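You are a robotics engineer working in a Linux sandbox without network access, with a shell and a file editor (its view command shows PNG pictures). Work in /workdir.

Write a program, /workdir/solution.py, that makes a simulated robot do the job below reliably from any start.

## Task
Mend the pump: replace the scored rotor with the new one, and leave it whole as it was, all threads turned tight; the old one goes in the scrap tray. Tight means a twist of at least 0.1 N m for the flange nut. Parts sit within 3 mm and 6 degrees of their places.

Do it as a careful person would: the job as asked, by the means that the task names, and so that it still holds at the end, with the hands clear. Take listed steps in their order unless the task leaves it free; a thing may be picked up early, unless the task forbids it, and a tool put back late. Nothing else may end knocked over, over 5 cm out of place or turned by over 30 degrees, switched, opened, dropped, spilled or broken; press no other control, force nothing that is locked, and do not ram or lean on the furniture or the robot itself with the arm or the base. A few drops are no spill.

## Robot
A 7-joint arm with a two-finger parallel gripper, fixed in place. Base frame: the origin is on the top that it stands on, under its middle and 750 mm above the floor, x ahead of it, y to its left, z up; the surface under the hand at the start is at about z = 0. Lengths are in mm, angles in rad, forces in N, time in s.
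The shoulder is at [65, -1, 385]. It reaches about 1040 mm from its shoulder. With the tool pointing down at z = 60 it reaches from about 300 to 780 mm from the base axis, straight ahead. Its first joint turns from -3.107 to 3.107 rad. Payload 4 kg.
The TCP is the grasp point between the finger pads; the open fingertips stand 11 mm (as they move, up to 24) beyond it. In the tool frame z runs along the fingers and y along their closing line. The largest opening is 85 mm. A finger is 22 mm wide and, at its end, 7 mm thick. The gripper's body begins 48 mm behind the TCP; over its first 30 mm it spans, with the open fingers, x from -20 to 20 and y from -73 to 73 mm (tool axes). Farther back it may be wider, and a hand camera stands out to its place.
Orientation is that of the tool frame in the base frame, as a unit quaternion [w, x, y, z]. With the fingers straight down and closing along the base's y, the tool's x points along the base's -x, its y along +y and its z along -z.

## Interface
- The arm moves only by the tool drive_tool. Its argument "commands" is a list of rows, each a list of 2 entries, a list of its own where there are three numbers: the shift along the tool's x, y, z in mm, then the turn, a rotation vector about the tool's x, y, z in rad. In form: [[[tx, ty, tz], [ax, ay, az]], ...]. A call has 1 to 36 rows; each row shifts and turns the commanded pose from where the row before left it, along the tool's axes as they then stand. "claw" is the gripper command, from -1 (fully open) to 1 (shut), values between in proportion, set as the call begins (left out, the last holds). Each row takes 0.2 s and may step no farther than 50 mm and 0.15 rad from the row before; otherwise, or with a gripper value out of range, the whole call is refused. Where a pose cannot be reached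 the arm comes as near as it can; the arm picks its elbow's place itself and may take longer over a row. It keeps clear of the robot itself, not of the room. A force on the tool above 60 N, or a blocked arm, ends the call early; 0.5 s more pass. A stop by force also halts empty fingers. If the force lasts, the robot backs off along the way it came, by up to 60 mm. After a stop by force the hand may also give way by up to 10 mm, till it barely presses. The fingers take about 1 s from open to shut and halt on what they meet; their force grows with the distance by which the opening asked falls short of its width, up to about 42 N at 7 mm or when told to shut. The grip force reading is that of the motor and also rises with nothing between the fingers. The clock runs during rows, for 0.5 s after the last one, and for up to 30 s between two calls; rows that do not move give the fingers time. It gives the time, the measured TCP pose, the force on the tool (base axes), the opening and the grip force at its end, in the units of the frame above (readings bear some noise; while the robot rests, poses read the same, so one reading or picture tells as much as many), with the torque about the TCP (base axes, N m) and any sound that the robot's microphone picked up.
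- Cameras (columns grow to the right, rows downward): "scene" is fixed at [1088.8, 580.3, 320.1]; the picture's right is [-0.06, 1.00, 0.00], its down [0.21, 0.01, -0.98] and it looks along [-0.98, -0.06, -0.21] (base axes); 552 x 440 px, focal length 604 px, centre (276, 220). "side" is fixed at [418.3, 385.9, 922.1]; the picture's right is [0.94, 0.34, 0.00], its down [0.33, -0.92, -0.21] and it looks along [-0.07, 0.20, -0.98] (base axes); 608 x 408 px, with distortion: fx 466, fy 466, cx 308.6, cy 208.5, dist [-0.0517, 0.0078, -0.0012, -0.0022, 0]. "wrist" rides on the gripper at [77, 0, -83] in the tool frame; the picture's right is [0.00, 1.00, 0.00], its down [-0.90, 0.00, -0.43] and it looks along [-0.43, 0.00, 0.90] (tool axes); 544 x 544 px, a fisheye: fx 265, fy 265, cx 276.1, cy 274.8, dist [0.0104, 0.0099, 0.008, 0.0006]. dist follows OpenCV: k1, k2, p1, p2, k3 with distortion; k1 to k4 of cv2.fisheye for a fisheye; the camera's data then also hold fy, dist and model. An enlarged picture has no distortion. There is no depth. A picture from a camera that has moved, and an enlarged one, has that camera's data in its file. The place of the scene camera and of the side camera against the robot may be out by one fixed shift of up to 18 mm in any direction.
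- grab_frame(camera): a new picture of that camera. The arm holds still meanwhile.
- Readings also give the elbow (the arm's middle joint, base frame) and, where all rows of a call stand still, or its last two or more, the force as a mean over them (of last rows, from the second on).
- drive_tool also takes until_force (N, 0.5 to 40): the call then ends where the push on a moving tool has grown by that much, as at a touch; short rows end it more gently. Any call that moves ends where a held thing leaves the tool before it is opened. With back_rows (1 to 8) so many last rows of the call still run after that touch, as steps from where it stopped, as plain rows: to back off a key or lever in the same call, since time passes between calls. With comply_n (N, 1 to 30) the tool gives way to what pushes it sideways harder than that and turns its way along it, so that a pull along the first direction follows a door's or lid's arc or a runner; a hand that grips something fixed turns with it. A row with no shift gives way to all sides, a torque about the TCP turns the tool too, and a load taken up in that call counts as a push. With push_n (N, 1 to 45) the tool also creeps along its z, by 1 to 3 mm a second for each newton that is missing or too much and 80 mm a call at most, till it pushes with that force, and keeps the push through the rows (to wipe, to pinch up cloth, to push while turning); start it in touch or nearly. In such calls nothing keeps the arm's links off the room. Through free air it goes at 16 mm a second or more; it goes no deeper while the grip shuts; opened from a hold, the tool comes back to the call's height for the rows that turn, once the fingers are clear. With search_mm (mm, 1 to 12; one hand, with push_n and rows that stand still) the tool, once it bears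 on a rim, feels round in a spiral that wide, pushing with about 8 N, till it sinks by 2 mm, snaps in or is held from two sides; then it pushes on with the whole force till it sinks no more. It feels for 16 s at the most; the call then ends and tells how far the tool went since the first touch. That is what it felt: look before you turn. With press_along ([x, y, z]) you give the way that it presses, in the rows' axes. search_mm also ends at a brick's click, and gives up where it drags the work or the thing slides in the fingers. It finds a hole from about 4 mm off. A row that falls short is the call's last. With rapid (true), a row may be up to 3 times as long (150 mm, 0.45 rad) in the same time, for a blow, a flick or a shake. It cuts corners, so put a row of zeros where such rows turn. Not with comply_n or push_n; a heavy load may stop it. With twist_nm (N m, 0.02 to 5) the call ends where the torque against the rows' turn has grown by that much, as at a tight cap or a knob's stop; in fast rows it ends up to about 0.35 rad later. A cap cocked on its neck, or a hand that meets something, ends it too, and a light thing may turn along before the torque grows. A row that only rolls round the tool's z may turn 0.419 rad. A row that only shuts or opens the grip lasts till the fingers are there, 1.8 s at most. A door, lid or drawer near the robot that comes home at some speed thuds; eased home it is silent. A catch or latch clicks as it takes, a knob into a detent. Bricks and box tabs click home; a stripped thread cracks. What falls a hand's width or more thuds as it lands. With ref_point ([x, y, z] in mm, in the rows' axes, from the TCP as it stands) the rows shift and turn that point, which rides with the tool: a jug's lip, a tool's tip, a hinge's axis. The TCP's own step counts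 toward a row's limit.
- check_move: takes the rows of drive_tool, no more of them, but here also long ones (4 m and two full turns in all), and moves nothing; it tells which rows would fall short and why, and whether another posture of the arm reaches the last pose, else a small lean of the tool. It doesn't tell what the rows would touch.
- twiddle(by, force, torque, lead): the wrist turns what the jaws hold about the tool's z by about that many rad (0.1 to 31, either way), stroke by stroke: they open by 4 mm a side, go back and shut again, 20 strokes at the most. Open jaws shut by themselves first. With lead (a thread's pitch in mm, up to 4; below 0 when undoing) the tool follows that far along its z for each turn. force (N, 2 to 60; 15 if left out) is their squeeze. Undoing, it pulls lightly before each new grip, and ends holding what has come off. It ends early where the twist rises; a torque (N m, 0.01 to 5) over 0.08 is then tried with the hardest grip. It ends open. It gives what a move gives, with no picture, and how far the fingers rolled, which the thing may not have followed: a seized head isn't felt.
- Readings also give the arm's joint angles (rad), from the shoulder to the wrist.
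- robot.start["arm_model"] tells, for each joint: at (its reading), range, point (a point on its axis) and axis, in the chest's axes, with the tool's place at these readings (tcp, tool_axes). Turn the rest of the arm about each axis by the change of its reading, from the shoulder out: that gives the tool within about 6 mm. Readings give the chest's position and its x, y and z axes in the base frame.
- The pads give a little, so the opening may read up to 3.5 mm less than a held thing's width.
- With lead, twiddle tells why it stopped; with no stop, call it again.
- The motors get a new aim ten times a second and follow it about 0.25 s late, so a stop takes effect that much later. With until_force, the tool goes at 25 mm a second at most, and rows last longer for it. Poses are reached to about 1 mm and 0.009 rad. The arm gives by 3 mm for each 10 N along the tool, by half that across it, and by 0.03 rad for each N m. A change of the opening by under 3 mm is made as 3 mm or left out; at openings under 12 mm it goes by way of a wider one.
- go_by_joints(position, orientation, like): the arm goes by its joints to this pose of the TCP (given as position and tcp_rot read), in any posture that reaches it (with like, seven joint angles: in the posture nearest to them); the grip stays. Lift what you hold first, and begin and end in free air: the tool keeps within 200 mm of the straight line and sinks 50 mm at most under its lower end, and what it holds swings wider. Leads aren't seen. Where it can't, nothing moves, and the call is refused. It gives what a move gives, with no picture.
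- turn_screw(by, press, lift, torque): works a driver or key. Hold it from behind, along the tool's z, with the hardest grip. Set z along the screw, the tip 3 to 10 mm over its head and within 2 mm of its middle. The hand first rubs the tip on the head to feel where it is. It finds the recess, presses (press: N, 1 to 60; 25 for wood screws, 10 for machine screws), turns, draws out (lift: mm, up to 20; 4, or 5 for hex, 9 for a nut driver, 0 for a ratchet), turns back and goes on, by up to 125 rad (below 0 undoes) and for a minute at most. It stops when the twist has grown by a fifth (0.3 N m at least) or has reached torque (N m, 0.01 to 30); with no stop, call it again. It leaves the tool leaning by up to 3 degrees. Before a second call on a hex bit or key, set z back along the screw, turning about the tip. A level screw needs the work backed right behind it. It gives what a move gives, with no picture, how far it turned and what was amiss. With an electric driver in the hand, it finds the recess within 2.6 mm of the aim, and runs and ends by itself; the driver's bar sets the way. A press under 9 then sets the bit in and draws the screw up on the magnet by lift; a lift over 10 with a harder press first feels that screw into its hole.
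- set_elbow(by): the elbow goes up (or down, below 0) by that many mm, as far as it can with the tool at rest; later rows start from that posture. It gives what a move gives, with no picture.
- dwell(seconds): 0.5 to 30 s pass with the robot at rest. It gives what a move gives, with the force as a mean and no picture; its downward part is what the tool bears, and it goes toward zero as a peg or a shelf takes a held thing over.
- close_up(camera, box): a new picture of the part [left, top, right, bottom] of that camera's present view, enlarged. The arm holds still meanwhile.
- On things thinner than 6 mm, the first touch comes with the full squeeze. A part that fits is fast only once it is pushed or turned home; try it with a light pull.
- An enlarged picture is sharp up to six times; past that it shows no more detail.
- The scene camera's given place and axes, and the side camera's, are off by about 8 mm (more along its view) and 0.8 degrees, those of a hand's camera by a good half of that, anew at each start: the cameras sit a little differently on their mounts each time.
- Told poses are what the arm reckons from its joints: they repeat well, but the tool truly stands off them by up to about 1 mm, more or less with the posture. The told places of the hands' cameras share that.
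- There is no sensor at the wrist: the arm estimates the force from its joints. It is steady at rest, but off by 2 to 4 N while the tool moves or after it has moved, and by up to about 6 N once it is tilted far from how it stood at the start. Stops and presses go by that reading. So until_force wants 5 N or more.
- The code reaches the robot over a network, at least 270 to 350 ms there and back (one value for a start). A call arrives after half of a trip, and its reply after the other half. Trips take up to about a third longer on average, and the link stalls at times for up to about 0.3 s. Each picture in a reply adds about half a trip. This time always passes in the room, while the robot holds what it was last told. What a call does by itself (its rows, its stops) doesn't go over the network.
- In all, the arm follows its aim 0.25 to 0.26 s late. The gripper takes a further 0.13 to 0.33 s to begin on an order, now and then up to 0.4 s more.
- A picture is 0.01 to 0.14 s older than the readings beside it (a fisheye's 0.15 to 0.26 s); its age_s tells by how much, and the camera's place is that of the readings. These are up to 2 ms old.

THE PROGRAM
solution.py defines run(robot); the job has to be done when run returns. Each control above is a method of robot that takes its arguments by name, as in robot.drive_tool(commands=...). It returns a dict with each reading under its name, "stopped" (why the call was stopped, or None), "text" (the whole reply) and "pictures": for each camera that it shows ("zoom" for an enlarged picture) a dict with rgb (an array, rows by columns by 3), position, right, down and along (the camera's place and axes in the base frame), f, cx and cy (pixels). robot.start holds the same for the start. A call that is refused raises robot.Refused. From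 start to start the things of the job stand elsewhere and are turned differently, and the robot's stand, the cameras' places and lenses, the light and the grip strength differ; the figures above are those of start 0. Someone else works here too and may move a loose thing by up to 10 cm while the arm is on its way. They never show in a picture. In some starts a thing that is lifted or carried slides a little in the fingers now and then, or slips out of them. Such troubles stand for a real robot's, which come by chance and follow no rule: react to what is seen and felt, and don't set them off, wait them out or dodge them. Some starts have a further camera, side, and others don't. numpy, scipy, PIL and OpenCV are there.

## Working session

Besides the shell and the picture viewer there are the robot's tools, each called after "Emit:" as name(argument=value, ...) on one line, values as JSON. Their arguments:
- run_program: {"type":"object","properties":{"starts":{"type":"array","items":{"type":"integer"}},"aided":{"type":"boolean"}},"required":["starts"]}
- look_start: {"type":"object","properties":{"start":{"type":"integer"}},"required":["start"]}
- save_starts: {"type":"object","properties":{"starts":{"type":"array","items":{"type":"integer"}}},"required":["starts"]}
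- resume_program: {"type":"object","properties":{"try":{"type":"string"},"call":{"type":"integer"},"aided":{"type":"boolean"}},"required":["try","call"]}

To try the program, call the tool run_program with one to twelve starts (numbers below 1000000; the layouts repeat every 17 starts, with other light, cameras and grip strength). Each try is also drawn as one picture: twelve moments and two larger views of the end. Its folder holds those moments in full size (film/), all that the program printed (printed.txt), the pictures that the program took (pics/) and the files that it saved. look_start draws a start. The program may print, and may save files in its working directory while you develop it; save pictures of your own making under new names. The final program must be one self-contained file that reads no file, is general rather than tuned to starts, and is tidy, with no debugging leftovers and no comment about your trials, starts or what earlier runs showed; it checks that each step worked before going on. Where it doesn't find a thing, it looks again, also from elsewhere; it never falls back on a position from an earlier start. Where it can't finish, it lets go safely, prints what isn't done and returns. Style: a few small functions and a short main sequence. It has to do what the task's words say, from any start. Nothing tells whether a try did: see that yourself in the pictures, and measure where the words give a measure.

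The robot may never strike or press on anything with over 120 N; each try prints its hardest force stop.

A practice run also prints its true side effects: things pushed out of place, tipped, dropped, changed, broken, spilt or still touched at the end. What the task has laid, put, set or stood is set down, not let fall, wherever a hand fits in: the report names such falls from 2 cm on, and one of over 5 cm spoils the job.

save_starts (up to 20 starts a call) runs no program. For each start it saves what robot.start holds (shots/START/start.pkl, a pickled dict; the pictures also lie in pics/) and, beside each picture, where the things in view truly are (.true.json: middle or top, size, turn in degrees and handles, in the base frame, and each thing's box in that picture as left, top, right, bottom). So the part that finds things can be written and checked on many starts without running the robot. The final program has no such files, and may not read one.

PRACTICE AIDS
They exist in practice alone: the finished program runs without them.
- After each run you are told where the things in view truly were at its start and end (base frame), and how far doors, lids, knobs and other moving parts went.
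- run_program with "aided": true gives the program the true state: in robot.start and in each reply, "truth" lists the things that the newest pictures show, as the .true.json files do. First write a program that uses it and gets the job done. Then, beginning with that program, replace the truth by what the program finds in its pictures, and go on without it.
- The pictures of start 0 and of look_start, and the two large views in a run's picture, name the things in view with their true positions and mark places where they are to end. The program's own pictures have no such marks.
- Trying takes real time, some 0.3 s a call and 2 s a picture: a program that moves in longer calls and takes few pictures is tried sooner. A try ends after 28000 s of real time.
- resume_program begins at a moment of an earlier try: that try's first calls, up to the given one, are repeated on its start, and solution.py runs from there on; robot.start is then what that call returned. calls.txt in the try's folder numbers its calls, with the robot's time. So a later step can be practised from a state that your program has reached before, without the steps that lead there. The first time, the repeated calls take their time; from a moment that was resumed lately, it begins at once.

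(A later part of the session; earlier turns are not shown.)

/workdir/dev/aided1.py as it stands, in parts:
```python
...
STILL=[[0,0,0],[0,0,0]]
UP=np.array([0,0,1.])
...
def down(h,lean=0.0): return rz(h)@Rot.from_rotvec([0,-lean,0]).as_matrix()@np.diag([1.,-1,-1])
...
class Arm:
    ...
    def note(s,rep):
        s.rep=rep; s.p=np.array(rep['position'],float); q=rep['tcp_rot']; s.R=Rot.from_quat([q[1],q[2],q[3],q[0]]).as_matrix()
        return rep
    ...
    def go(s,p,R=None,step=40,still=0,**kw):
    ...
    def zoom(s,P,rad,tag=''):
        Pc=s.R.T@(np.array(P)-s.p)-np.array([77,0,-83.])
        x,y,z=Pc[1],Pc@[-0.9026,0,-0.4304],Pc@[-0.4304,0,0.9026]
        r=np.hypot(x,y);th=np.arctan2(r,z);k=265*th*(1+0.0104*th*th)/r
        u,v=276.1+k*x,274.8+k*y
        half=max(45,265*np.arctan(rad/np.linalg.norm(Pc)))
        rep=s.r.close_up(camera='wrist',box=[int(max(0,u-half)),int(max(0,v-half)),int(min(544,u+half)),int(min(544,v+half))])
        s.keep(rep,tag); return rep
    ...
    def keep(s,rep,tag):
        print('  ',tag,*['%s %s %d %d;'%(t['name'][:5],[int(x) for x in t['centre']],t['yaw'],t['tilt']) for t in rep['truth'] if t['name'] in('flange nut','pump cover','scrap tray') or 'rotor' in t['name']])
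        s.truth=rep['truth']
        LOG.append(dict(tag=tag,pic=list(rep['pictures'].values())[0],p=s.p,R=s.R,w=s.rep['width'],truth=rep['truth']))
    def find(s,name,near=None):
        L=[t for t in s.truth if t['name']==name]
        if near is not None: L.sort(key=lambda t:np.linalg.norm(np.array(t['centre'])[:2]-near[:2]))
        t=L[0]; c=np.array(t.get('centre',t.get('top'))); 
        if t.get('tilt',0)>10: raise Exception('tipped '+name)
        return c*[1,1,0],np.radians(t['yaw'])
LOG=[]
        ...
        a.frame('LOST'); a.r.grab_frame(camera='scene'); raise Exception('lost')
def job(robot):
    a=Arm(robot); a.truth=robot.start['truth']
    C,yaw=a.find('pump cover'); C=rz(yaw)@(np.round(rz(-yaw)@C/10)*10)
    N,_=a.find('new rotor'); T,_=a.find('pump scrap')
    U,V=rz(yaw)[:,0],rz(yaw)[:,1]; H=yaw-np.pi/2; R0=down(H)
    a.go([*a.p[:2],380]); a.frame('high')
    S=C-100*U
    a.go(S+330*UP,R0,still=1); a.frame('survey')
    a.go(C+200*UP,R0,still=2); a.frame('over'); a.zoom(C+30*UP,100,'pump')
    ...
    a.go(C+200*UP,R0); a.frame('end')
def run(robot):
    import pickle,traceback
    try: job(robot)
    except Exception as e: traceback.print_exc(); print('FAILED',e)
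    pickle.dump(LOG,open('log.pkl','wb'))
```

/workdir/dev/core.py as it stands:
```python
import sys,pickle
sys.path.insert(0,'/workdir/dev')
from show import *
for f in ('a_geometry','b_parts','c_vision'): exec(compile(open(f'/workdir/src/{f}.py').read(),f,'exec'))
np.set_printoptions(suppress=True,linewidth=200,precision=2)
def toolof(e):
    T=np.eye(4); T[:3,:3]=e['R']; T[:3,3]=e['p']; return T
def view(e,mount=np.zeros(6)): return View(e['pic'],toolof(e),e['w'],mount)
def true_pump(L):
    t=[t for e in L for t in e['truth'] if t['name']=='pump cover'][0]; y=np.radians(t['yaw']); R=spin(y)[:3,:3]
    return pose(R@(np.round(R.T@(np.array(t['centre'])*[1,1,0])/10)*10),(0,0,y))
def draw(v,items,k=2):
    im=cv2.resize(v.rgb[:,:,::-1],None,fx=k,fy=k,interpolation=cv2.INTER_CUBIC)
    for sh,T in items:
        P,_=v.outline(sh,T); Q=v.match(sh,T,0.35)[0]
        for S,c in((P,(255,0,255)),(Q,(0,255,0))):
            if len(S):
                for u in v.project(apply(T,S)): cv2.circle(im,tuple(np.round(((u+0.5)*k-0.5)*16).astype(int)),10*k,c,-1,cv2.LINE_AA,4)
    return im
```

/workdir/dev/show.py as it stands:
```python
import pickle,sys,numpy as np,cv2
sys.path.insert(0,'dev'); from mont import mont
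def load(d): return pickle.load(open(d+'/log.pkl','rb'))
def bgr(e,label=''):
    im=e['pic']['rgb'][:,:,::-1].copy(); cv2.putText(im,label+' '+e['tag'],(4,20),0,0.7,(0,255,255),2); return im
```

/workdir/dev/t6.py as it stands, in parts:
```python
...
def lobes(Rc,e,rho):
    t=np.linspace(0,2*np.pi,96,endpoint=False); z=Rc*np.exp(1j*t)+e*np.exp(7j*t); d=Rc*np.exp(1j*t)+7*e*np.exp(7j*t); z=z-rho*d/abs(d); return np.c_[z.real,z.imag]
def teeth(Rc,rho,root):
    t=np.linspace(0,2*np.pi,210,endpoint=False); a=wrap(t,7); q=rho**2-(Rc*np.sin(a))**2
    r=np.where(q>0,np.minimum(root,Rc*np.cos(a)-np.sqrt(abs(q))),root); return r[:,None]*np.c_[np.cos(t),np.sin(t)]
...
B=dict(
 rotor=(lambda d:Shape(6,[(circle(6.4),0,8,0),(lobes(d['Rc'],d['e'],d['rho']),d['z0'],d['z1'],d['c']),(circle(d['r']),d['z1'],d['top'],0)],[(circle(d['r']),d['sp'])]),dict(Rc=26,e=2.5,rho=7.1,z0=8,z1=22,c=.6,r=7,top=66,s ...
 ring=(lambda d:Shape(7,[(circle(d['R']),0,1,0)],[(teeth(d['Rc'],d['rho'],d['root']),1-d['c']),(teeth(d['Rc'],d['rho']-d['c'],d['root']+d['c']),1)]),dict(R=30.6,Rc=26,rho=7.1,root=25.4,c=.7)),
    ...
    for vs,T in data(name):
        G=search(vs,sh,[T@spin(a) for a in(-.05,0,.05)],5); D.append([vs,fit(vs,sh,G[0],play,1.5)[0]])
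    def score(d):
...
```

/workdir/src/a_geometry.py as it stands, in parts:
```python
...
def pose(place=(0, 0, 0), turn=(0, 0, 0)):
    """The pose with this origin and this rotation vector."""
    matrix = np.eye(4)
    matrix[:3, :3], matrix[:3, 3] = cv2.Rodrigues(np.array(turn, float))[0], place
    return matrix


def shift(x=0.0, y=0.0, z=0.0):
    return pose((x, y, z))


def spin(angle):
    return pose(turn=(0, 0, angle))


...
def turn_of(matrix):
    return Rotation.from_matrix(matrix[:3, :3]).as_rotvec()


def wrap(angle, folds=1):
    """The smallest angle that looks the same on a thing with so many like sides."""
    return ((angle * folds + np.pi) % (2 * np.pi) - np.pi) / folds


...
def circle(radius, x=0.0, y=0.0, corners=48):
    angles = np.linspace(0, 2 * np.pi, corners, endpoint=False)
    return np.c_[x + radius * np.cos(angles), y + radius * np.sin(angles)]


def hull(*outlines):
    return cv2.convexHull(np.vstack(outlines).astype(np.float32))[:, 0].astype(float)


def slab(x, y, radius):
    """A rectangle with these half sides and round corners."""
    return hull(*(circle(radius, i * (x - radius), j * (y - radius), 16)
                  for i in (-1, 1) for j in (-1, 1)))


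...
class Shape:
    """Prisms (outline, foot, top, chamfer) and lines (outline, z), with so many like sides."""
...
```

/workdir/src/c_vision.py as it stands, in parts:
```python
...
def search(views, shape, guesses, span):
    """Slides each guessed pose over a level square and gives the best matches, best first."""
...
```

View /workdir/dev/a.png

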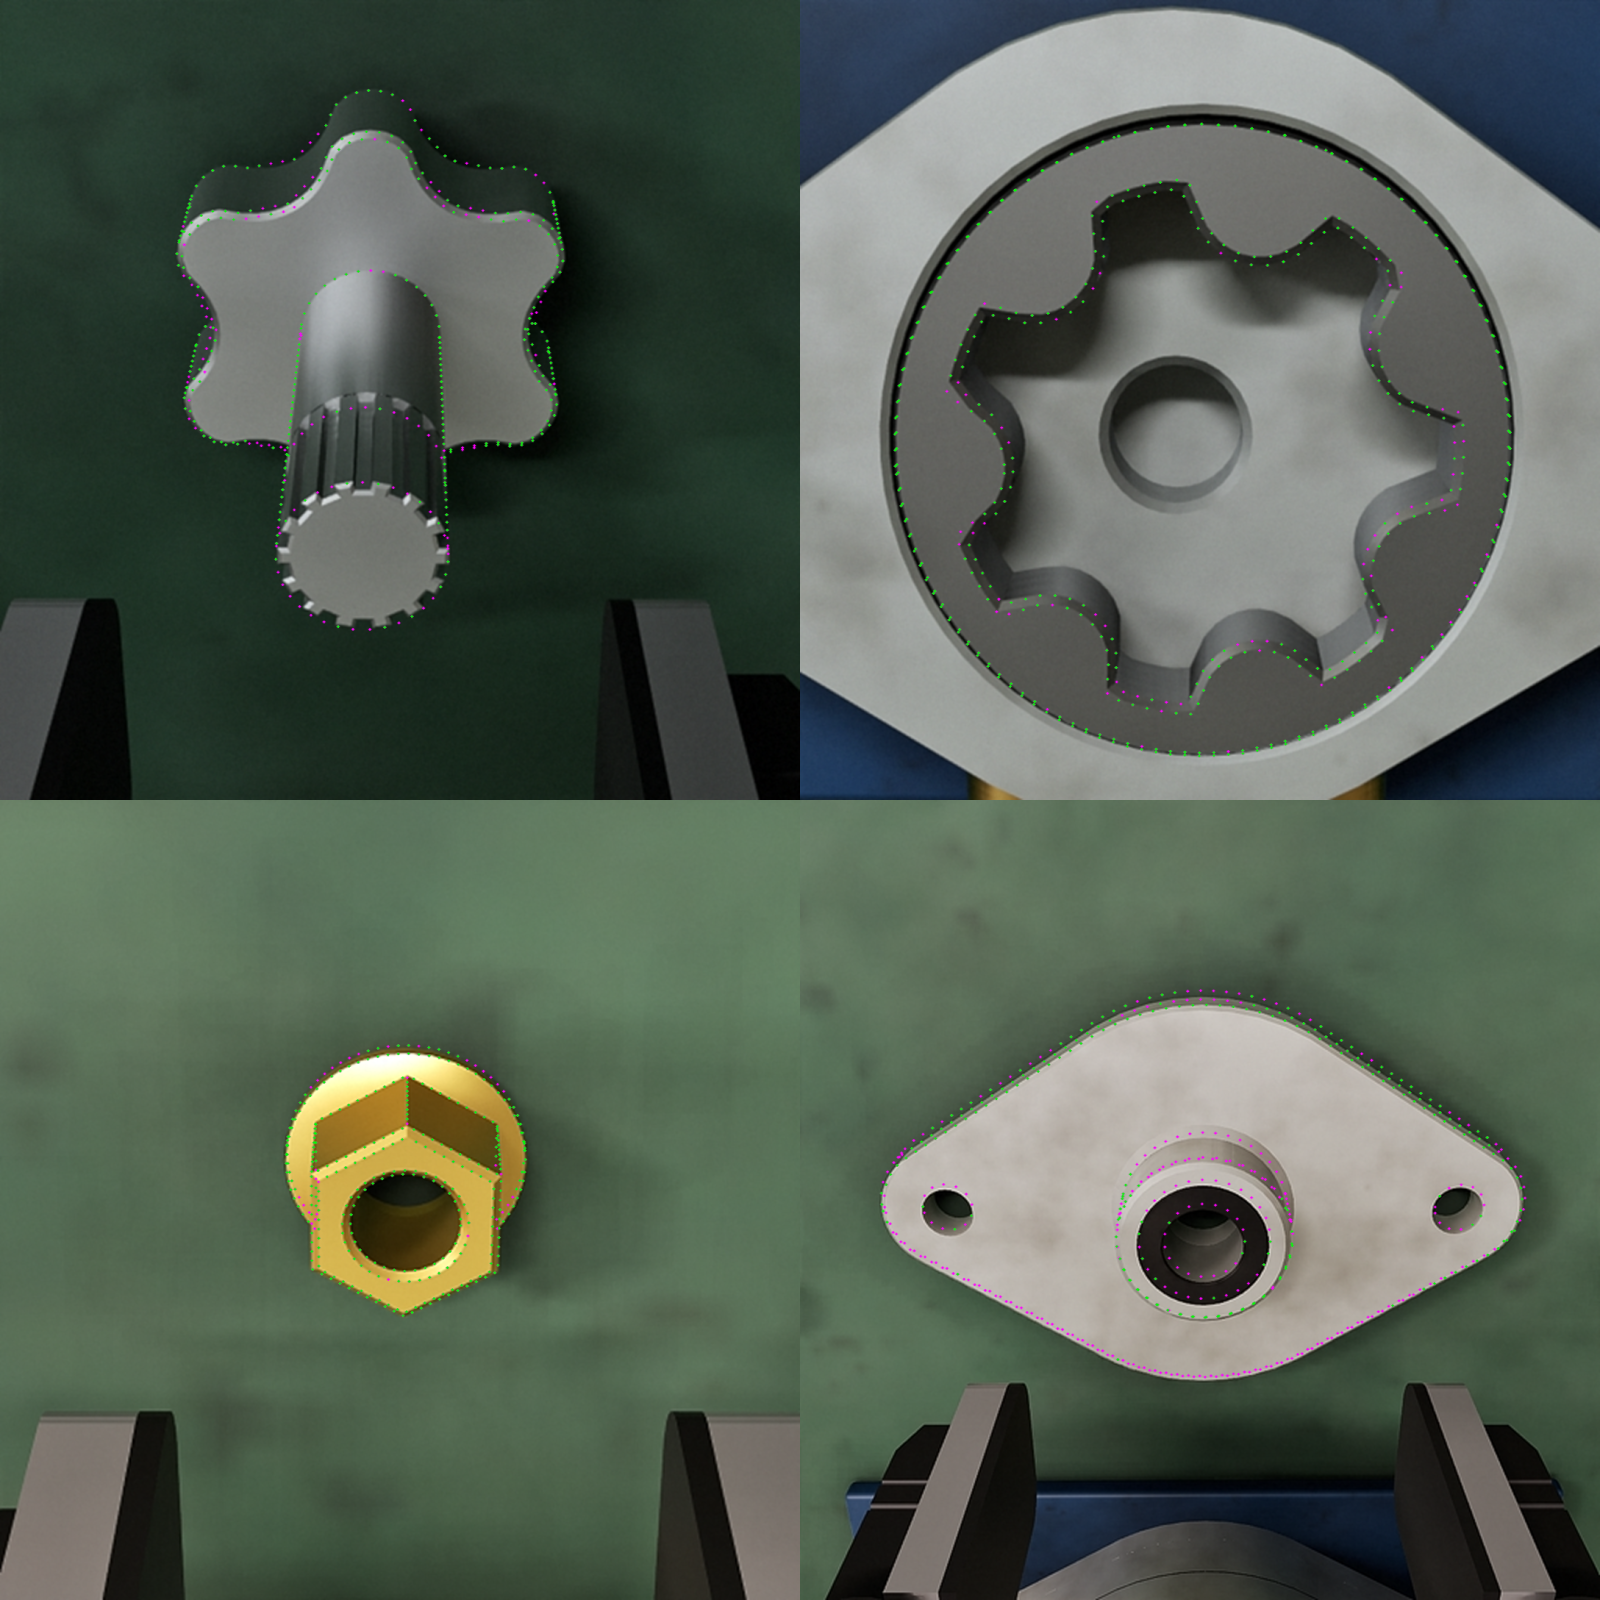

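```bash
cd /workdir; python3 - <<'E'
s=open('dev/t6.py').read()
s=s.replace("def teeth","def lobes(a,b,c,d):\n    t=np.linspace(0,2*np.pi,120,endpoint=False); r=a+b*np.cos(6*t)+(c-2)*np.cos(12*t)+(d-2)*np.cos(18*t); return r[:,None]*np.c_[np.cos(t),np.sin(t)]\ndef teeth")
s=s.replace("lobes(d['Rc'],d['e'],d['rho'])","lobes(d['a'],d['b'],d['c2'],d['c3'])").replace("dict(Rc=26,e=2.5,rho=7.1,z0=8,z1=22,c=.6,r=7,top=66,sp=54)","dict(a=18.4,b=2.7,c2=2.3,c3=2,z0=8.5,z1=22,c=.6,r=7,top=65.3,sp=52)")
s=s.replace("play,1.5)","play,1.5*sh.spacing)")
open('dev/t6.py','w').write(s)
E
time python3 dev/t6.py rotor cover
```

```text
rotor {'a': 18.5, 'b': 2.9, 'c2': 2.3, 'c3': 1.85, 'z0': 8.8, 'z1': 22.3, 'c': 0.6, 'r': 7.0, 'top': 65.0, 'sp': 49.15} 0.41 [0.75 0.75 0.76 0.71 0.82 0.8 ]
cover {'R': 39.9, 'r': 13.0, 'c': 0.8, 'b': 16.0, 'f': 10.8, 'top': 24.7, 'bc': 1.05, 's': 11.9, 's2': 7.25, 'h': 4.85} 0.57 [0.91 0.88 0.93]
real	0m9.274s
user	0m9.995s
sys	0m0.220s
```

```bash
cd /workdir; cat > src/b_parts.py <<'E'
def polar(radius_at, corners):
    angles = np.linspace(0, 2 * np.pi, corners, endpoint=False)
    return radius_at(angles)[:, None] * circle(1, corners=corners)


def lobes(angle):
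    return 18.5 + 2.9 * np.cos(6 * angle) + 0.3 * np.cos(12 * angle) - 0.15 * np.cos(18 * angle)


def teeth(angle, wider=0.0):
    """The ring's inside: seven round teeth, one of them on the x axis."""
    off = wrap(angle, 7)
    half_chord = np.sqrt(np.maximum((7.1 - wider) ** 2 - (26.1 * np.sin(off)) ** 2, 0))
    return np.where(half_chord > 0, 26.1 * np.cos(off) - half_chord, np.inf).clip(0, 25.25 + wider)


def nut_prisms(x=0.0, z=0.0):
    hexagon = circle(7.47, corners=6)[:, ::-1] * [-1, 1]
    return [(circle(8.6, x), z, z + 1.4, 0), (hexagon + [x, 0], z + 2.5, z + 11, 0.5)]


STUDS = (-50, 50)
ROTOR_SEAT, BODY_TOP, COVER_TOP, STUD_TOP, TRAY_FLOOR = 13, 36, 45, 53.5, 4
PITCH = 1.25

LOZENGE = hull(circle(39.9, corners=96), *(circle(13, x) for x in STUDS))
PLATE = (slab(84, 48, 1), 0, 5, 0.7)
NUT = Shape(6, nut_prisms(), [(circle(4.4), 11), (circle(3.8), 10.5), (circle(4.4), 0)])
COVER = Shape(2, [(LOZENGE, 0, 9, 0.8), (circle(16), 10.7, 24.8, 1)],
              [(circle(11.9), 24.8), (circle(7.25), 24.8), (circle(7.25), 0)]
              + [(circle(4.8, x), z) for x in STUDS for z in (0, 9)])
ROTOR = Shape(6, [(circle(6.4), 0, 8, 0), (polar(lobes, 120), 8.6, 22.2, 0.6), (circle(7), 22.2, 65.2, 0)])
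RING = Shape(7, [(circle(30.7), 0, 1, 0)],
             [(polar(teeth, 210), 0.2), (polar(lambda angle: teeth(angle, 0.8), 210), 1)])
BODY = Shape(2, [PLATE, (LOZENGE, 5, BODY_TOP, 0)] + [(circle(4, x), BODY_TOP, STUD_TOP, 0.8) for x in STUDS])
PUMP = Shape(2, [PLATE, (LOZENGE, 5, COVER_TOP, 0.8), (circle(16), 46.7, 60.8, 1), (circle(7), 61, 78.2, 0)]
             + [prism for x in STUDS for prism in nut_prisms(x, COVER_TOP)], [(circle(11.9), 60.8)])
TRAY = Shape(2, [(slab(60, 65, 10), 0, 32, 0)], [(slab(57, 62, 7), 32)])

CAMERA = (77, 0, -83)
MOUNT_PLAY = (4, 3, 7, 0.008, 0.008, 0.008)


E
python3 dev/t4.py >/dev/null; cat > dev/t7.py <<'E'
from core import *
M=pickle.load(open('dev/mounts.pkl','rb'))
FLIP=pose(turn=(np.pi,0,0))
K={'nut_held':(NUT,FLIP@shift(z=-28.3)@spin(np.pi/2)),'nut_over':(NUT,FLIP@shift(z=-28.3)@spin(np.pi/2)),'nut_set':(NUT,FLIP@shift(z=-28.3)@spin(np.pi/2)),'rotor_held':(ROTOR,FLIP@shift(z=-57)),'cover_held':(COVER,FLIP@shift(z=-35.5)@spin(np.pi/2))}
ims=[]
for s in (1,3,5,8,10,13,14,15):
    L=load(f'runs/011_start{s}'); m,W=M[s]; out={}
    for i,e in enumerate(L):
        if e['tag'] in K and e['w']>5:
            sh,G=K[e['tag']]; v=view(e,m); T=v.tool@G
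            Gs=search([v],sh,[T@shift(z=z)@spin(a) for z in(-4,-2,0,2) for a in (-.05,0,.05)],5)
            F,q=max((fit([v],sh,g,[3,3,3,.05,.05,.05],1.5*sh.spacing) for g in Gs[:3]),key=lambda r:r[1])
            D=inv(FLIP)@inv(v.tool)@F; r=np.degrees(turn_of(D@inv(inv(FLIP)@G)))
            out.setdefault(e['tag'][:3],[]).append('(%.1f %.1f %.1f|%.1f %.1f %.1f|%.2f)'%(*D[:3,3],*r,q))
    for k in out: print(s,k,*out[k])
    for e in L:
        if e['tag'] in('survey',) and s in(14,15):
            t=[t for t in e['truth'] if t['name']=='scrap tray'][0]; v=view(e,m)
    for e in L:
        if e['tag']=='tray_done' and s in (14,):
            v=view(e,m); T=pose((*t['centre'][:2],0),(0,0,np.radians(t['yaw']))); F,q=fit([v],TRAY,T,[3,3,.1,.001,.001,.05],4); print('tray',q,(inv(T)@F)[:3,3]); cv2.imwrite('dev/a.png',draw(v,[(TRAY,F)],3)[500:1300,400:1300])
E
python3 dev/t7.py
python3 - <<'E'
import pickle,numpy as np
for s in (0,5,15):
    st=pickle.load(open(f'/workdir/shots/{s}/start.pkl','rb')); a=st['arm_model']
    print(st['chest position'],a.keys()); P=np.array([j['point'] for j in a['joints']]); print(P[[0,1]].round(1).tolist(),[round(np.linalg.norm(P[i]-P[j]),1) for i,j in((1,3),(3,5))],np.linalg.norm(P[5]-a['tcp']),[j['range'] for j in a['joints']][5:])
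E
```

```text
1 nut (1.4 -0.1 -28.8|0.9 0.0 -0.1|0.92) (0.7 -0.5 -29.2|-0.1 -0.1 0.5|0.94) (1.0 -0.1 -29.3|0.1 0.8 0.0|0.87) (0.6 -0.7 -29.3|-0.2 0.7 -0.3|0.93) (-0.5 -0.7 -28.7|0.1 0.6 0.9|0.92) (-0.3 -0.6 -28.8|0.3 0.5 0.6|0.88) (-0.4 -0.4 -29.0|0.1 0.4 0.2|0.91) (0.3 -0.6 -28.9|-0.3 0.2 0.3|0.92) (0.6 -0.6 -29.2|-0.5 0.1 0.3|0.90) (0.3 -0.6 -29.4|-0.2 0.5 0.3|0.89)
1 cov (0.1 -0.6 -36.1|0.0 0.1 0.4|0.85) (0.0 -0.5 -36.3|0.0 -0.0 0.5|0.86) (-0.0 -0.2 -35.4|0.2 0.4 0.5|0.84) (-0.1 -0.3 -35.4|0.1 0.4 0.4|0.85) (0.2 -0.6 -36.1|0.1 0.3 0.4|0.83)
1 rot (-1.6 -0.1 -56.9|-0.0 0.7 0.0|0.81) (-1.2 -0.6 -57.3|-0.2 0.5 0.0|0.80)
3 nut (0.5 1.1 -27.8|0.0 1.2 0.4|0.85) (0.3 1.3 -26.2|-0.0 0.9 0.4|0.91) (-0.1 0.2 -28.8|-0.8 -0.1 0.0|0.90) (0.0 0.9 -28.4|-0.7 -0.2 0.1|0.90)
3 cov (0.3 0.8 -35.8|0.1 -0.3 0.2|0.85) (0.4 0.9 -35.4|0.1 -0.1 0.2|0.85)
3 rot (-0.7 1.0 -57.5|0.3 0.5 0.4|0.76) (-0.5 1.1 -57.4|-0.4 0.2 0.6|0.78)
5 nut (0.4 -0.2 -27.9|-0.2 1.2 1.0|0.92) (0.5 0.1 -27.3|-0.3 1.0 -0.1|0.95) (-0.8 0.1 -29.0|-0.2 1.3 -0.2|0.94)
8 nut (1.2 -0.3 -32.0|-0.4 -0.1 0.1|0.92)
10 nut (0.7 -0.2 -27.8|0.7 1.3 -0.4|0.91) (0.5 -0.3 -28.3|0.2 1.1 0.3|0.95) (0.8 -0.2 -30.0|-1.3 0.6 0.0|0.91) (0.1 -0.6 -29.6|-1.1 0.7 -0.0|0.92)
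10 cov (-0.6 -0.4 -35.8|-0.3 0.3 -0.0|0.86) (-0.5 -0.5 -35.7|-0.2 0.3 -0.1|0.85)
10 rot (0.6 -0.1 -55.6|0.5 0.9 -0.1|0.84) (-0.1 0.0 -55.9|0.2 0.7 0.0|0.75)
13 nut (-0.6 -0.3 -28.8|0.3 0.7 -0.1|0.91) (-1.0 0.2 -26.7|0.1 0.3 -0.1|0.94) (0.0 -0.3 -27.8|0.2 0.5 -0.4|0.93) (-0.7 0.8 -27.5|0.7 0.6 -0.3|0.95)
13 cov (-1.1 0.2 -35.6|0.0 -0.2 0.3|0.84) (-0.9 0.3 -35.6|0.1 -0.2 0.3|0.84)
13 rot (0.1 -0.2 -56.6|-0.5 0.1 -0.1|0.75) (-0.1 0.1 -56.9|-0.3 0.0 -0.2|0.78)
14 nut (0.6 -1.0 -27.6|-0.4 1.3 0.6|0.94) (-0.4 -0.7 -27.7|-0.5 1.4 0.4|0.97) (0.6 -0.5 -26.9|0.4 0.2 0.5|0.94) (-0.2 -0.8 -26.7|0.3 0.1 0.4|0.95) (0.1 -0.9 -29.5|-0.5 0.4 0.4|0.94) (0.3 -0.4 -28.4|0.0 0.5 0.2|0.93) (0.5 -0.3 -27.6|-0.2 0.4 0.2|0.93) (1.2 -0.4 -28.8|0.0 0.4 0.3|0.96) (1.5 -0.5 -28.6|-0.0 0.4 0.4|0.92) (1.2 -0.6 -28.8|0.0 0.3 0.3|0.94)
14 cov (1.3 -1.0 -35.8|-0.1 0.1 0.4|0.87) (0.9 -0.1 -36.0|-0.0 0.1 0.6|0.89) (-0.3 -0.7 -36.5|-0.2 0.4 0.1|0.88) (-0.0 -0.8 -35.8|-0.3 0.4 -0.0|0.88) (-0.0 -0.3 -36.0|-0.3 0.3 -0.1|0.88)
14 rot (0.4 -0.5 -56.3|-0.1 0.7 -0.2|0.81) (0.0 -0.2 -56.6|-0.1 0.7 -0.1|0.77)
tray 0.9254385964912281 [-0.24  0.66  0.01]
15 nut (0.4 -0.1 -28.5|-0.6 -1.4 0.0|0.88) (1.0 0.2 -28.2|-0.2 -1.6 0.2|0.92) (0.3 0.2 -27.3|0.3 -0.6 0.3|0.92) (1.2 0.4 -28.4|0.3 -0.7 0.2|0.93)
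15 cov (1.1 0.6 -34.9|-0.2 -0.1 0.4|0.83) (1.1 0.2 -35.6|-0.2 0.0 0.4|0.85)
15 rot (-0.5 0.9 -55.8|0.1 1.0 -0.0|0.85) (-0.1 0.1 -56.9|-0.3 0.7 0.1|0.78)
[-0.1, 0.0, 384.6] dict_keys(['at', 'range', 'point', 'axis', 'slides', 'tcp', 'tool_axes'])Traceback (most recent call last):
  File "<stdin>", line 4, in <module>
KeyError: 'joints'
```

View /workdir/dev/a.png

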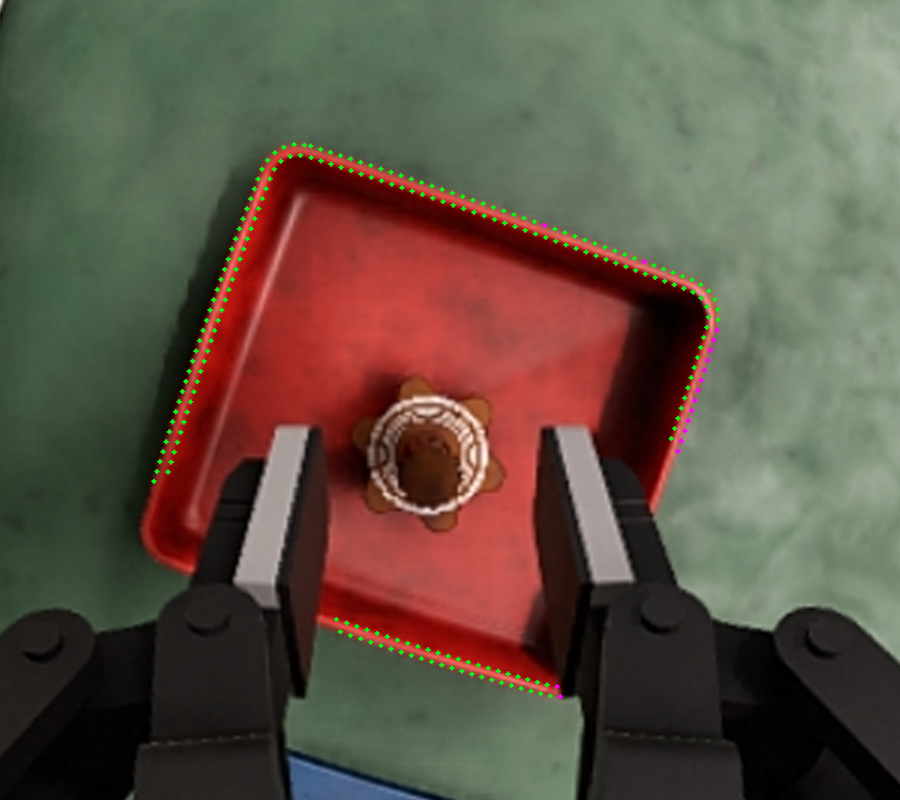

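```bash
cd /workdir; cat > dev/t8.py <<'E'
from core import *
for s in (3,14):
    L=load(f'runs/011_start{s}')
    print(s,*[e['tag'][:6]+str((inv(toolof(e))@np.r_[e['pic']['position'],1])[:3].round(1)-[77,0,-83]) for e in L[:32]])
for s in (0,5,15):
    st=pickle.load(open(f'/workdir/shots/{s}/start.pkl','rb')); a=st['arm_model']; P=np.array(a['point'])
    print(st['chest position'],P[[0,1]].round(1).tolist(),[round(np.linalg.norm(P[i]-P[j]),1) for i,j in((1,3),(3,5))],np.linalg.norm(P[5]-a['tcp']),a['range'][5:],np.array(st['chest axes']).round(4).tolist())
E
python3 dev/t8.py; sed -n 1,22p runs/011_start3/printed.txt | cut -c1-150; sed -n 1,12p runs/011_start3/calls.txt | cut -c1-200
```

```text
3 high[-0.6  0.6  0.9] survey[-0.1 -0.4  0.2] over[ 0.  -0.4  0.2] pump[-0.1 -0.5  0.2] pump[-0.1  0.3  0.5] pump[0.3 0.2 0.8] pump[0.4 0.4 0.4] pump[-0.1 -0.3  0.5] nut_on[ 0.1 -0.7  0.7] nut_he[-0.3 -0.6  0.8] nut_he[-0.4 -0.8  0.9] nut_on[ 0.  -0.4  0.8] nut_he[-0.3  0.1  0.9] nut_he[-0.2 -0.7  0.3] pump_n[ 0.2 -0.6  0.7] cover_[-0.3 -0.2  0.7] cover_[ 0.1 -0.4  0.4] open_o[ 0.4 -0.6  0.9] ring_o[ 0.4 -0.7  0.9] old_he[0.2 0.4 0.3] tray[-0.1  0.1  1.4] tray_d[0.7 0.3 0.5] open_e[-0.1 -1.   0.7] ring_e[-0.1 -1.   0.7] rotor_[ 0.1 -1.   0.8] rotor_[ 0.2 -0.4  0.5] rotor[ 0.2 -0.4  0.5] rotor[ 0.1 -0.5  0.3] rotor_[-0.2 -0.4  0.7] rotor_[ 0.  -0.5  0.6] open_n[ 0.  -0.4  0.5] ring_n[ 0.  -0.4  0.4]
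14 high[0.4 0.6 1.3] survey[-0.1  0.4  1.2] over[-0.5  1.1  0.8] pump[-0.5  1.   0.6] pump[ 0.1 -0.9  0.8] pump[ 0.2 -0.4  0.7] pump[-0.9 -0.   1. ] pump[-0.7  0.9  1. ] nut_on[-0.5  0.8  1. ] nut_he[-0.1  1.1  1. ] nut_he[-0.6  0.7  0.9] nut_on[-0.3  1.2  0.7] nut_he[0.3 0.7 1.2] nut_he[-0.8  1.   0.9] pump_n[-0.4  1.1  1.3] cover_[-0.2  1.3  0.6] cover_[-0.7  0.4  0.8] open_o[-0.6  0.7  0.9] ring_o[-0.6  0.6  0.9] old_he[-1.2 -0.5  0.4] tray[-1.5 -0.4  0.6] tray_d[-0.1 -1.3  0. ] open_e[-0.5  1.   0.7] ring_e[-0.4  0.9  0.6] rotor_[-0.2  0.7  1. ] rotor_[-0.5  0.9  1. ] rotor[-0.5  0.9  1.1] rotor[-0.8  0.6  0.8] rotor_[-0.6  0.9  0.9] rotor_[-0.6  0.3  1.1] open_n[-0.7  0.8  0.7] ring_n[-0.7  0.8  0.6]
[-0.1, 0.0, 384.6] [[60.0, 0.0, -128.3], [65.3, -0.7, 0.0]] [np.float64(420.8), np.float64(314.4)] 309.5007269781446 [[-2.04204, 2.04204], [-3.05433, 3.05433]] [[1.0, 0.0002, 0.0], [-0.0002, 1.0, 0.0], [0.0, 0.0, 1.0]]
[-0.0, -0.1, 384.7] [[60.0, 0.0, -128.3], [65.4, -0.4, 0.0]] [np.float64(420.8), np.float64(314.4)] 309.50093699373514 [[-2.04204, 2.04204], [-3.05433, 3.05433]] [[1.0, 0.0002, 0.0], [-0.0002, 1.0, 0.0], [0.0, 0.0, 1.0]]
[-0.1, 0.0, 384.8] [[60.0, 0.0, -128.3], [64.4, -3.1, 0.0]] [np.float64(420.8), np.float64(314.5)] 309.50008077543373 [[-2.04204, 2.04204], [-3.05433, 3.05433]] [[1.0, -0.0004, 0.0], [0.0004, 1.0, 0.0], [0.0, 0.0, 1.0]]
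drive t 1.4 p [ 17.4 444.1 380.7] h 180.0 F [-0.2, 0.0, 0.1] w 85.1 0.2 q3,7 [-0.202, 1.408] ez 779.0 []
   high new r [102, 463, 33] -82 0; pump  [290, 502, 49] 45 0; flang [254, 467, 51] 45 0; flang [325, 537, 51] 45 0; score [290, 502, 46] 45 0;
drive t 8.8 p [218.9 431.2 328.8] h -45.0 F [0.5, 0.0, -0.4] w 85.1 0.0 q3,7 [0.648, -1.724] ez 759.1 []
   survey new r [102, 463, 33] -82 0; pump  [290, 502, 49] 45 0; flang [254, 467, 51] 45 0; flang [325, 537, 51] 45 0; score [290, 502, 46] 45 0; scra
drive t 11.7 p [290.2 501.9 199.3] h -45.0 F [-1.4, -1.0, 0.3] w 85.1 0.0 q3,7 [0.562, -1.576] ez 670.0 []
   over new r [102, 463, 33] -82 0; pump  [290, 502, 49] 45 0; flang [254, 467, 51] 45 0; flang [325, 537, 51] 45 0; score [290, 502, 46] 45 0; scrap 
   pump new r [102, 463, 33] -82 0; pump  [290, 502, 49] 45 0; flang [254, 467, 51] 45 0; flang [325, 537, 51] 45 0; score [290, 502, 46] 45 0; scrap 
drive t 18.5 p [290.3 502.2 199.9] h 117.2 F [-0.2, 0.5, 0.7] w 85.1 0.0 q3,7 [-0.176, 0.792] ez 683.8 []
   pump new r [102, 463, 33] -82 0; pump  [290, 502, 49] 45 0; flang [254, 467, 51] 45 0; flang [325, 537, 51] 45 0; score [290, 502, 46] 45 0; scrap 
drive t 21.0 p [289.2 501.6 115.1] h 117.1 F [0.0, -1.1, 0.7] w 85.1 0.0 q3,7 [-0.141, 0.789] ez 645.1 []
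   pump new r [102, 463, 33] -82 0; pump  [290, 502, 49] 45 0; flang [254, 467, 51] 45 0; flang [325, 537, 51] 45 0; score [290, 502, 46] 45 0; scrap 
drive t 25.0 p [289.9 502.5 114.3] h 35.6 F [0.6, 0.5, 0.7] w 85.1 0.1 q3,7 [0.208, -0.342] ez 642.9 []
   pump new r [102, 463, 33] -82 0; pump  [290, 502, 49] 45 0; flang [254, 467, 51] 45 0; flang [325, 537, 51] 45 0; score [290, 502, 46] 45 0; scrap 
drive t 29.1 p [290.4 502.7 116.4] h -44.9 F [0.6, -0.1, 0.1] w 85.1 0.0 q3,7 [0.567, -1.482] ez 626.0 []
   pump new r [102, 463, 33] -82 0; pump  [290, 502, 49] 45 0; flang [254, 467, 51] 45 0; flang [325, 537, 51] 45 0; score [290, 502, 46] 45 0; scrap 
drive t 31.8 p [254.7 466.5 109.7] h -44.9 F [-0.1, -0.4, -0.1] w 23.9 0.2 q3,7 [0.545, -1.456] ez 647.1 []
   nut_on new r [102, 463, 33] -82 0; pump  [290, 502, 49] 45 0; flang [254, 467, 51] 45 0; flang [325, 537, 51] 45 0; score [290, 502, 46] 45 0; scra
drive t 34.1 p [254.1 466.5  73. ] h -44.9 F [0.6, -0.5, 0.4] w 23.9 0.1 q3,7 [0.524, -1.41] ez 624.1 []
twidd t 96.8 p [254.6 466.8  76.1] h -95.3 F [0.2, 0.3, 0.8] w 20.0 0.1 q3,7 [-0.866, 2.649] ez 572.9 ['fingers rolled: -14.835', 'strokes: 5']
twidd t 166.4 p [254.6 466.5  78.6] h -85.2 F [0.0, -0.7, 1.6] w 20.0 0.0 q3,7 [-0.925, 2.808] ez 562.8 ['fingers rolled: -12.741', 'strokes: 5']
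twidd t 234.1 p [255.2 467.   85.6] h -85.2 F [-0.2, 0.1, -0.2] w 12.8 42.6 q3,7 [-0.944, 2.826] ez 563.8 ['fingers rolled: -12.566', 'strokes: 5', 's
drive t 235.6 p [254.8 467.3 106.5] h -85.2 F [-1.5, 0.2, 0.4] w 12.8 42.4 q3,7 [-0.97, 2.843] ez 575.9 []
1 1.4 s drive_tool
2 1.7 s grab_frame
3 8.8 s drive_tool
4 9.2 s grab_frame
5 11.7 s drive_tool
6 12.2 s grab_frame
7 12.8 s close_up
8 18.5 s drive_tool
9 18.9 s close_up
10 21.0 s drive_tool
11 21.3 s close_up
12 25.0 s drive_tool
```

```bash
cd /workdir; python3 - <<'E'
s=open('dev/aided1.py').read()
s=s[:s.index('def job(')]+'''
def run(robot):
    import pickle
    a=Arm(robot); a.truth=robot.start['truth']
    C,yaw=a.find('pump cover'); H=yaw-np.pi/2; R0=down(H)
    a.go([*a.p[:2],380]); a.go(C+300*UP,R0); a.go(C+120*UP,R0,still=2)
    cmd=np.zeros(3); out=[]
    for d in [(0,0,0),(0,0,0),(1,0,0),(1,0,0),(-.5,0,0),(0,1,0),(0,.5,0),(0,-1,0),(0,0,-30),(0,0,30),(0,0,-30),(0,0,30),(0,50,0),(0,-50,0),(30,0,0),(-30,0,0),(0,0,0),(.3,.3,0),(.3,.3,0),(0,0,-10),(0,0,10)]:
        d=np.array(d,float); cmd=cmd+d
        r=a.note(robot.drive_tool(commands=[[(d/2).tolist(),[0,0,0]]]*2+[STILL]*2))
        z=a.zoom(C+40*UP,85,'x')
        out.append((cmd,r['position'],r['tcp_rot'],z['position'],z['tcp_rot'],r['joint angles']))
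    pickle.dump((LOG,out),open('log.pkl','wb'))
'''
s=s.replace("        print('  ',tag,","        0 and print('  ',tag,")
open('solution.py','w').write(s)
E
```

```text
(no output)
```

Emit:
run_program(starts=[3], aided=true)

```text
start 3: the program crashed; ended at 13 s after 5 calls; force stops 0; side effects: none; picture: runs/012_start3/film.png
truly, at the start (base frame, mm): new rotor middle [102.0, 463.0, 33.0], turned -82.0 degrees; pump cover middle [290.0, 502.0, 49.0], turned 45.0 degrees; flange nut middle [254.0, 467.0, 51.0], turned 45.0 degrees; flange nut middle [325.0, 537.0, 51.0], turned 45.0 degrees; scored rotor middle [290.0, 502.0, 46.0], turned 45.0 degrees; pump scrap top [417.0, 658.0, 4.0], turned 45.0 degrees; leaflet middle [57.0, 627.0, 133.0], turned 44.0 degrees; red flat connector middle [-39.0, 223.0, 8.0], turned -45.0 degrees; blue flat connector middle [-3.0, 188.0, 8.0], turned -45.0 degrees
truly, at the end (base frame, mm): new rotor middle [102.0, 463.0, 33.0], turned -82.0 degrees; pump cover middle [290.0, 502.0, 49.0], turned 45.0 degrees; flange nut middle [254.0, 467.0, 51.0], turned 45.0 degrees; flange nut middle [325.0, 537.0, 51.0], turned 45.0 degrees; scored rotor middle [290.0, 502.0, 46.0], turned 45.0 degrees; pump scrap top [417.0, 658.0, 4.0], turned 45.0 degrees; scrap tray middle [417.0, 658.0, 16.0], turned 45.0 degrees; leaflet middle [57.0, 627.0, 133.0], turned 44.0 degrees; blue flat connector middle [-3.0, 188.0, 8.0], turned -45.0 degrees; red flat connector middle [-39.0, 223.0, 8.0], turned -45.0 degrees; yellow flat connector middle [32.0, 152.0, 8.0], turned -45.0 degrees; bolt middle [587.0, 827.0, 9.0], turned 45.0 degrees
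drive t 1.4 p [ 17.6 444.  380.4] h 180.0 F [-0.1, 0.1, 0.1] w 85.1 0.2 q3,7 [-0.195, 1.412] ez 779.0 []
drive t 8.0 p [290.2 502.1 298.3] h -45.2 F [0.6, -1.3, 0.6] w 85.1 0.0 q3,7 [0.677, -1.606] ez 697.9 []
drive t 10.4 p [289.4 502.  120.3] h -45.0 F [-0.8, -0.1, 0.1] w 85.1 0.1 q3,7 [0.569, -1.489] ez 627.0 []
Traceback (most recent call last):
  File "solution.py", line 82, in run
    out.append((cmd,r['position'],r['tcp_rot'],z['position'],z['tcp_rot'],r['joint angles']))
                                               ~^^^^^^^^^^^^
KeyError: 'position'
```

```bash
cd /workdir; python3 - <<'E'
s=open('solution.py').read()
s=s.replace("        out.append((cmd","        z=robot.dwell(seconds=1)\n        out.append((cmd")
open('solution.py','w').write(s)
E
```

```text
(no output)
```

Emit:
run_program(starts=[3], aided=true)

```text
start 3: the program ran to its end; ended at 99 s after 66 calls; force stops 0; side effects: none; picture: runs/013_start3/film.png
truly, at the start (base frame, mm): new rotor middle [102.0, 463.0, 33.0], turned -82.0 degrees; pump cover middle [290.0, 502.0, 49.0], turned 45.0 degrees; flange nut middle [254.0, 467.0, 51.0], turned 45.0 degrees; flange nut middle [325.0, 537.0, 51.0], turned 45.0 degrees; scored rotor middle [290.0, 502.0, 46.0], turned 45.0 degrees; pump scrap top [417.0, 658.0, 4.0], turned 45.0 degrees; leaflet middle [57.0, 627.0, 133.0], turned 44.0 degrees; red flat connector middle [-39.0, 223.0, 8.0], turned -45.0 degrees; blue flat connector middle [-3.0, 188.0, 8.0], turned -45.0 degrees
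truly, at the end (base frame, mm): new rotor middle [102.0, 463.0, 33.0], turned -82.0 degrees; pump cover middle [290.0, 502.0, 49.0], turned 45.0 degrees; flange nut middle [254.0, 467.0, 51.0], turned 45.0 degrees; flange nut middle [325.0, 537.0, 51.0], turned 45.0 degrees; scored rotor middle [290.0, 502.0, 46.0], turned 45.0 degrees; pump scrap top [417.0, 658.0, 4.0], turned 45.0 degrees; scrap tray middle [417.0, 658.0, 16.0], turned 45.0 degrees; leaflet middle [57.0, 627.0, 133.0], turned 44.0 degrees; blue flat connector middle [-3.0, 188.0, 8.0], turned -45.0 degrees; red flat connector middle [-39.0, 223.0, 8.0], turned -45.0 degrees; yellow flat connector middle [32.0, 152.0, 8.0], turned -45.0 degrees
drive t 1.4 p [ 17.4 444.1 380.7] h 180.0 F [-0.2, 0.0, 0.1] w 85.1 0.2 q3,7 [-0.202, 1.408] ez 779.0 []
drive t 8.2 p [290.  501.9 299.2] h -45.2 F [0.7, -0.9, 0.2] w 85.1 0.0 q3,7 [0.679, -1.604] ez 698.9 []
drive t 10.5 p [289.3 501.5 119.8] h -45.0 F [-0.7, -0.2, 0.2] w 85.1 0.0 q3,7 [0.569, -1.487] ez 628.1 []
```

```bash
cd /workdir; cat > dev/t9.py <<'E'
from core import *
M=pickle.load(open('dev/mounts.pkl','rb')); m,W=M[3]
L,out=pickle.load(open('runs/013_start3/log.pkl','rb'))
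T0=toolof(L[0]); R=T0[:3,:3]; c0=np.array(L[0]['pic']['position'])
for e,(cmd,p,q,p2,q2,j) in zip(L,out):
    v=view(e,m); F,sh=fit([v],PUMP,W,[3,3,3,1e-5,1e-5,1e-5],2)
    T=toolof(e)
    print('cmd',cmd,'tcp-cmd',(np.array(p)-T0[:3,3])@R-cmd,'later',(np.array(p2)-p)@R,'cam-cmd',(np.array(e['pic']['position'])-c0)@R-cmd,'pump',(F[:3,3]-W[:3,3])@R,'rot',np.degrees(turn_of(inv(T0)@T)))
E
python3 dev/t9.py
```

```text
cmd [0. 0. 0.] tcp-cmd [0. 0. 0.] later [0. 0. 0.] cam-cmd [0. 0. 0.] pump [ 0.12 -0.04 -0.08] rot [ 0. -0. -0.]
cmd [0. 0. 0.] tcp-cmd [0. 0. 0.] later [0. 0. 0.] cam-cmd [ 0.07 -0.07  0.  ] pump [ 0.19 -0.1  -0.07] rot [ 0. -0. -0.]
cmd [1. 0. 0.] tcp-cmd [ 0.27 -0.28  0.  ] later [0. 0. 0.] cam-cmd [ 0.27 -0.28  0.1 ] pump [ 0.01 -0.05  0.03] rot [ 0. -0. -0.]
cmd [2. 0. 0.] tcp-cmd [-0.73 -0.28  0.  ] later [0. 0. 0.] cam-cmd [-0.66 -0.21  0.1 ] pump [ 0.08 -0.01 -0.05] rot [ 0. -0. -0.]
cmd [1.5 0.  0. ] tcp-cmd [-0.23 -0.28  0.  ] later [0. 0. 0.] cam-cmd [-0.16 -0.21  0.1 ] pump [ 0.08  0.   -0.03] rot [ 0. -0. -0.]
cmd [1.5 1.  0. ] tcp-cmd [-0.16  0.2   0.  ] later [ 0.14 -0.    0.  ] cam-cmd [0.27 0.06 0.2 ] pump [ 0.3  -0.13  0.08] rot [ 0. -0. -0.]
cmd [1.5 1.5 0. ] tcp-cmd [-0.01 -0.3   0.  ] later [0. 0. 0.] cam-cmd [ 0.27 -0.44  0.2 ] pump [ 0.3  -0.14 -0.03] rot [ 0. -0. -0.]
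cmd [1.5 0.5 0. ] tcp-cmd [-0.37 -0.64  0.2 ] later [-0.07 -0.07 -0.1 ] cam-cmd [-0.09 -0.78  0.2 ] pump [ 0.19 -0.11 -0.09] rot [ 0. -0. -0.]
cmd [  1.5   0.5 -30. ] tcp-cmd [ 0.25 -0.95  0.1 ] later [0.07 0.07 0.2 ] cam-cmd [ 0.61 -0.74  0.3 ] pump [ 0.31  0.11 -0.07] rot [ 0. -0. -0.]
cmd [1.5 0.5 0. ] tcp-cmd [-0.16 -0.15  0.2 ] later [-0.07 -0.07 -0.2 ] cam-cmd [-0.02 -0.15  0.1 ] pump [ 0.32  0.05 -0.19] rot [ 0. -0. -0.]
cmd [  1.5   0.5 -30. ] tcp-cmd [-0.17 -0.52 -0.1 ] later [0.14 0.   0.1 ] cam-cmd [ 0.18 -0.45 -0.1 ] pump [ 0.32  0.   -0.29] rot [ 0.    0.   -0.11]
cmd [1.5 0.5 0. ] tcp-cmd [ 0.2  -0.36  0.1 ] later [ 0.   -0.14 -0.2 ] cam-cmd [ 0.2  -0.36 -0.3 ] pump [ 0.08 -0.13 -0.36] rot [ 0. -0. -0.]
cmd [ 1.5 50.5  0. ] tcp-cmd [ 0.08 -0.15  0.06] later [ 0.07 -0.07  0.1 ] cam-cmd [ 0.36 -0.15  0.36] pump [-0.15  0.03  0.09] rot [ 0. -0. -0.]
cmd [1.5 0.5 0. ] tcp-cmd [ 0.55 -0.29  0.  ] later [-0.07  0.07 -0.1 ] cam-cmd [ 0.55 -0.29 -0.2 ] pump [ 0.13 -0.24 -0.28] rot [ 0. -0. -0.]
cmd [31.5  0.5  0. ] tcp-cmd [-0.18 -0.73 -0.04] later [0.14 0.14 0.2 ] cam-cmd [ 0.18 -0.52 -0.04] pump [ 0.27  0.19 -0.11] rot [ 0. -0. -0.]
cmd [1.5 0.5 0. ] tcp-cmd [ 0.76 -0.22  0.5 ] later [ 0.  -0.  -0.1] cam-cmd [ 0.69 -0.15  0.  ] pump [ 0.16 -0.16 -0.36] rot [ 0. -0. -0.]
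cmd [1.5 0.5 0. ] tcp-cmd [ 0.76 -0.22  0.4 ] later [0. 0. 0.] cam-cmd [ 0.69 -0.15  0.1 ] pump [ 0.19 -0.11 -0.22] rot [ 0. -0. -0.]
cmd [1.8 0.8 0. ] tcp-cmd [ 0.46 -0.52  0.4 ] later [0. 0. 0.] cam-cmd [ 0.39 -0.45  0.1 ] pump [ 0.2  -0.11 -0.21] rot [ 0. -0. -0.]
cmd [2.1 1.1 0. ] tcp-cmd [ 0.16 -0.82  0.4 ] later [0. 0. 0.] cam-cmd [ 0.09 -0.75  0.1 ] pump [ 0.2  -0.12 -0.22] rot [ 0. -0. -0.]
cmd [  2.1   1.1 -10. ] tcp-cmd [ 0.25 -0.76  0.3 ] later [0.07 0.07 0.1 ] cam-cmd [ 0.53 -0.75  0.7 ] pump [0.25 0.01 0.15] rot [ 0. -0. -0.]
cmd [2.1 1.1 0. ] tcp-cmd [-0.05 -0.32 -0.1 ] later [ 0.   -0.14 -0.2 ] cam-cmd [-0.26 -0.39 -0.2 ] pump [ 0.    0.08 -0.16] rot [ 0. -0. -0.]
```

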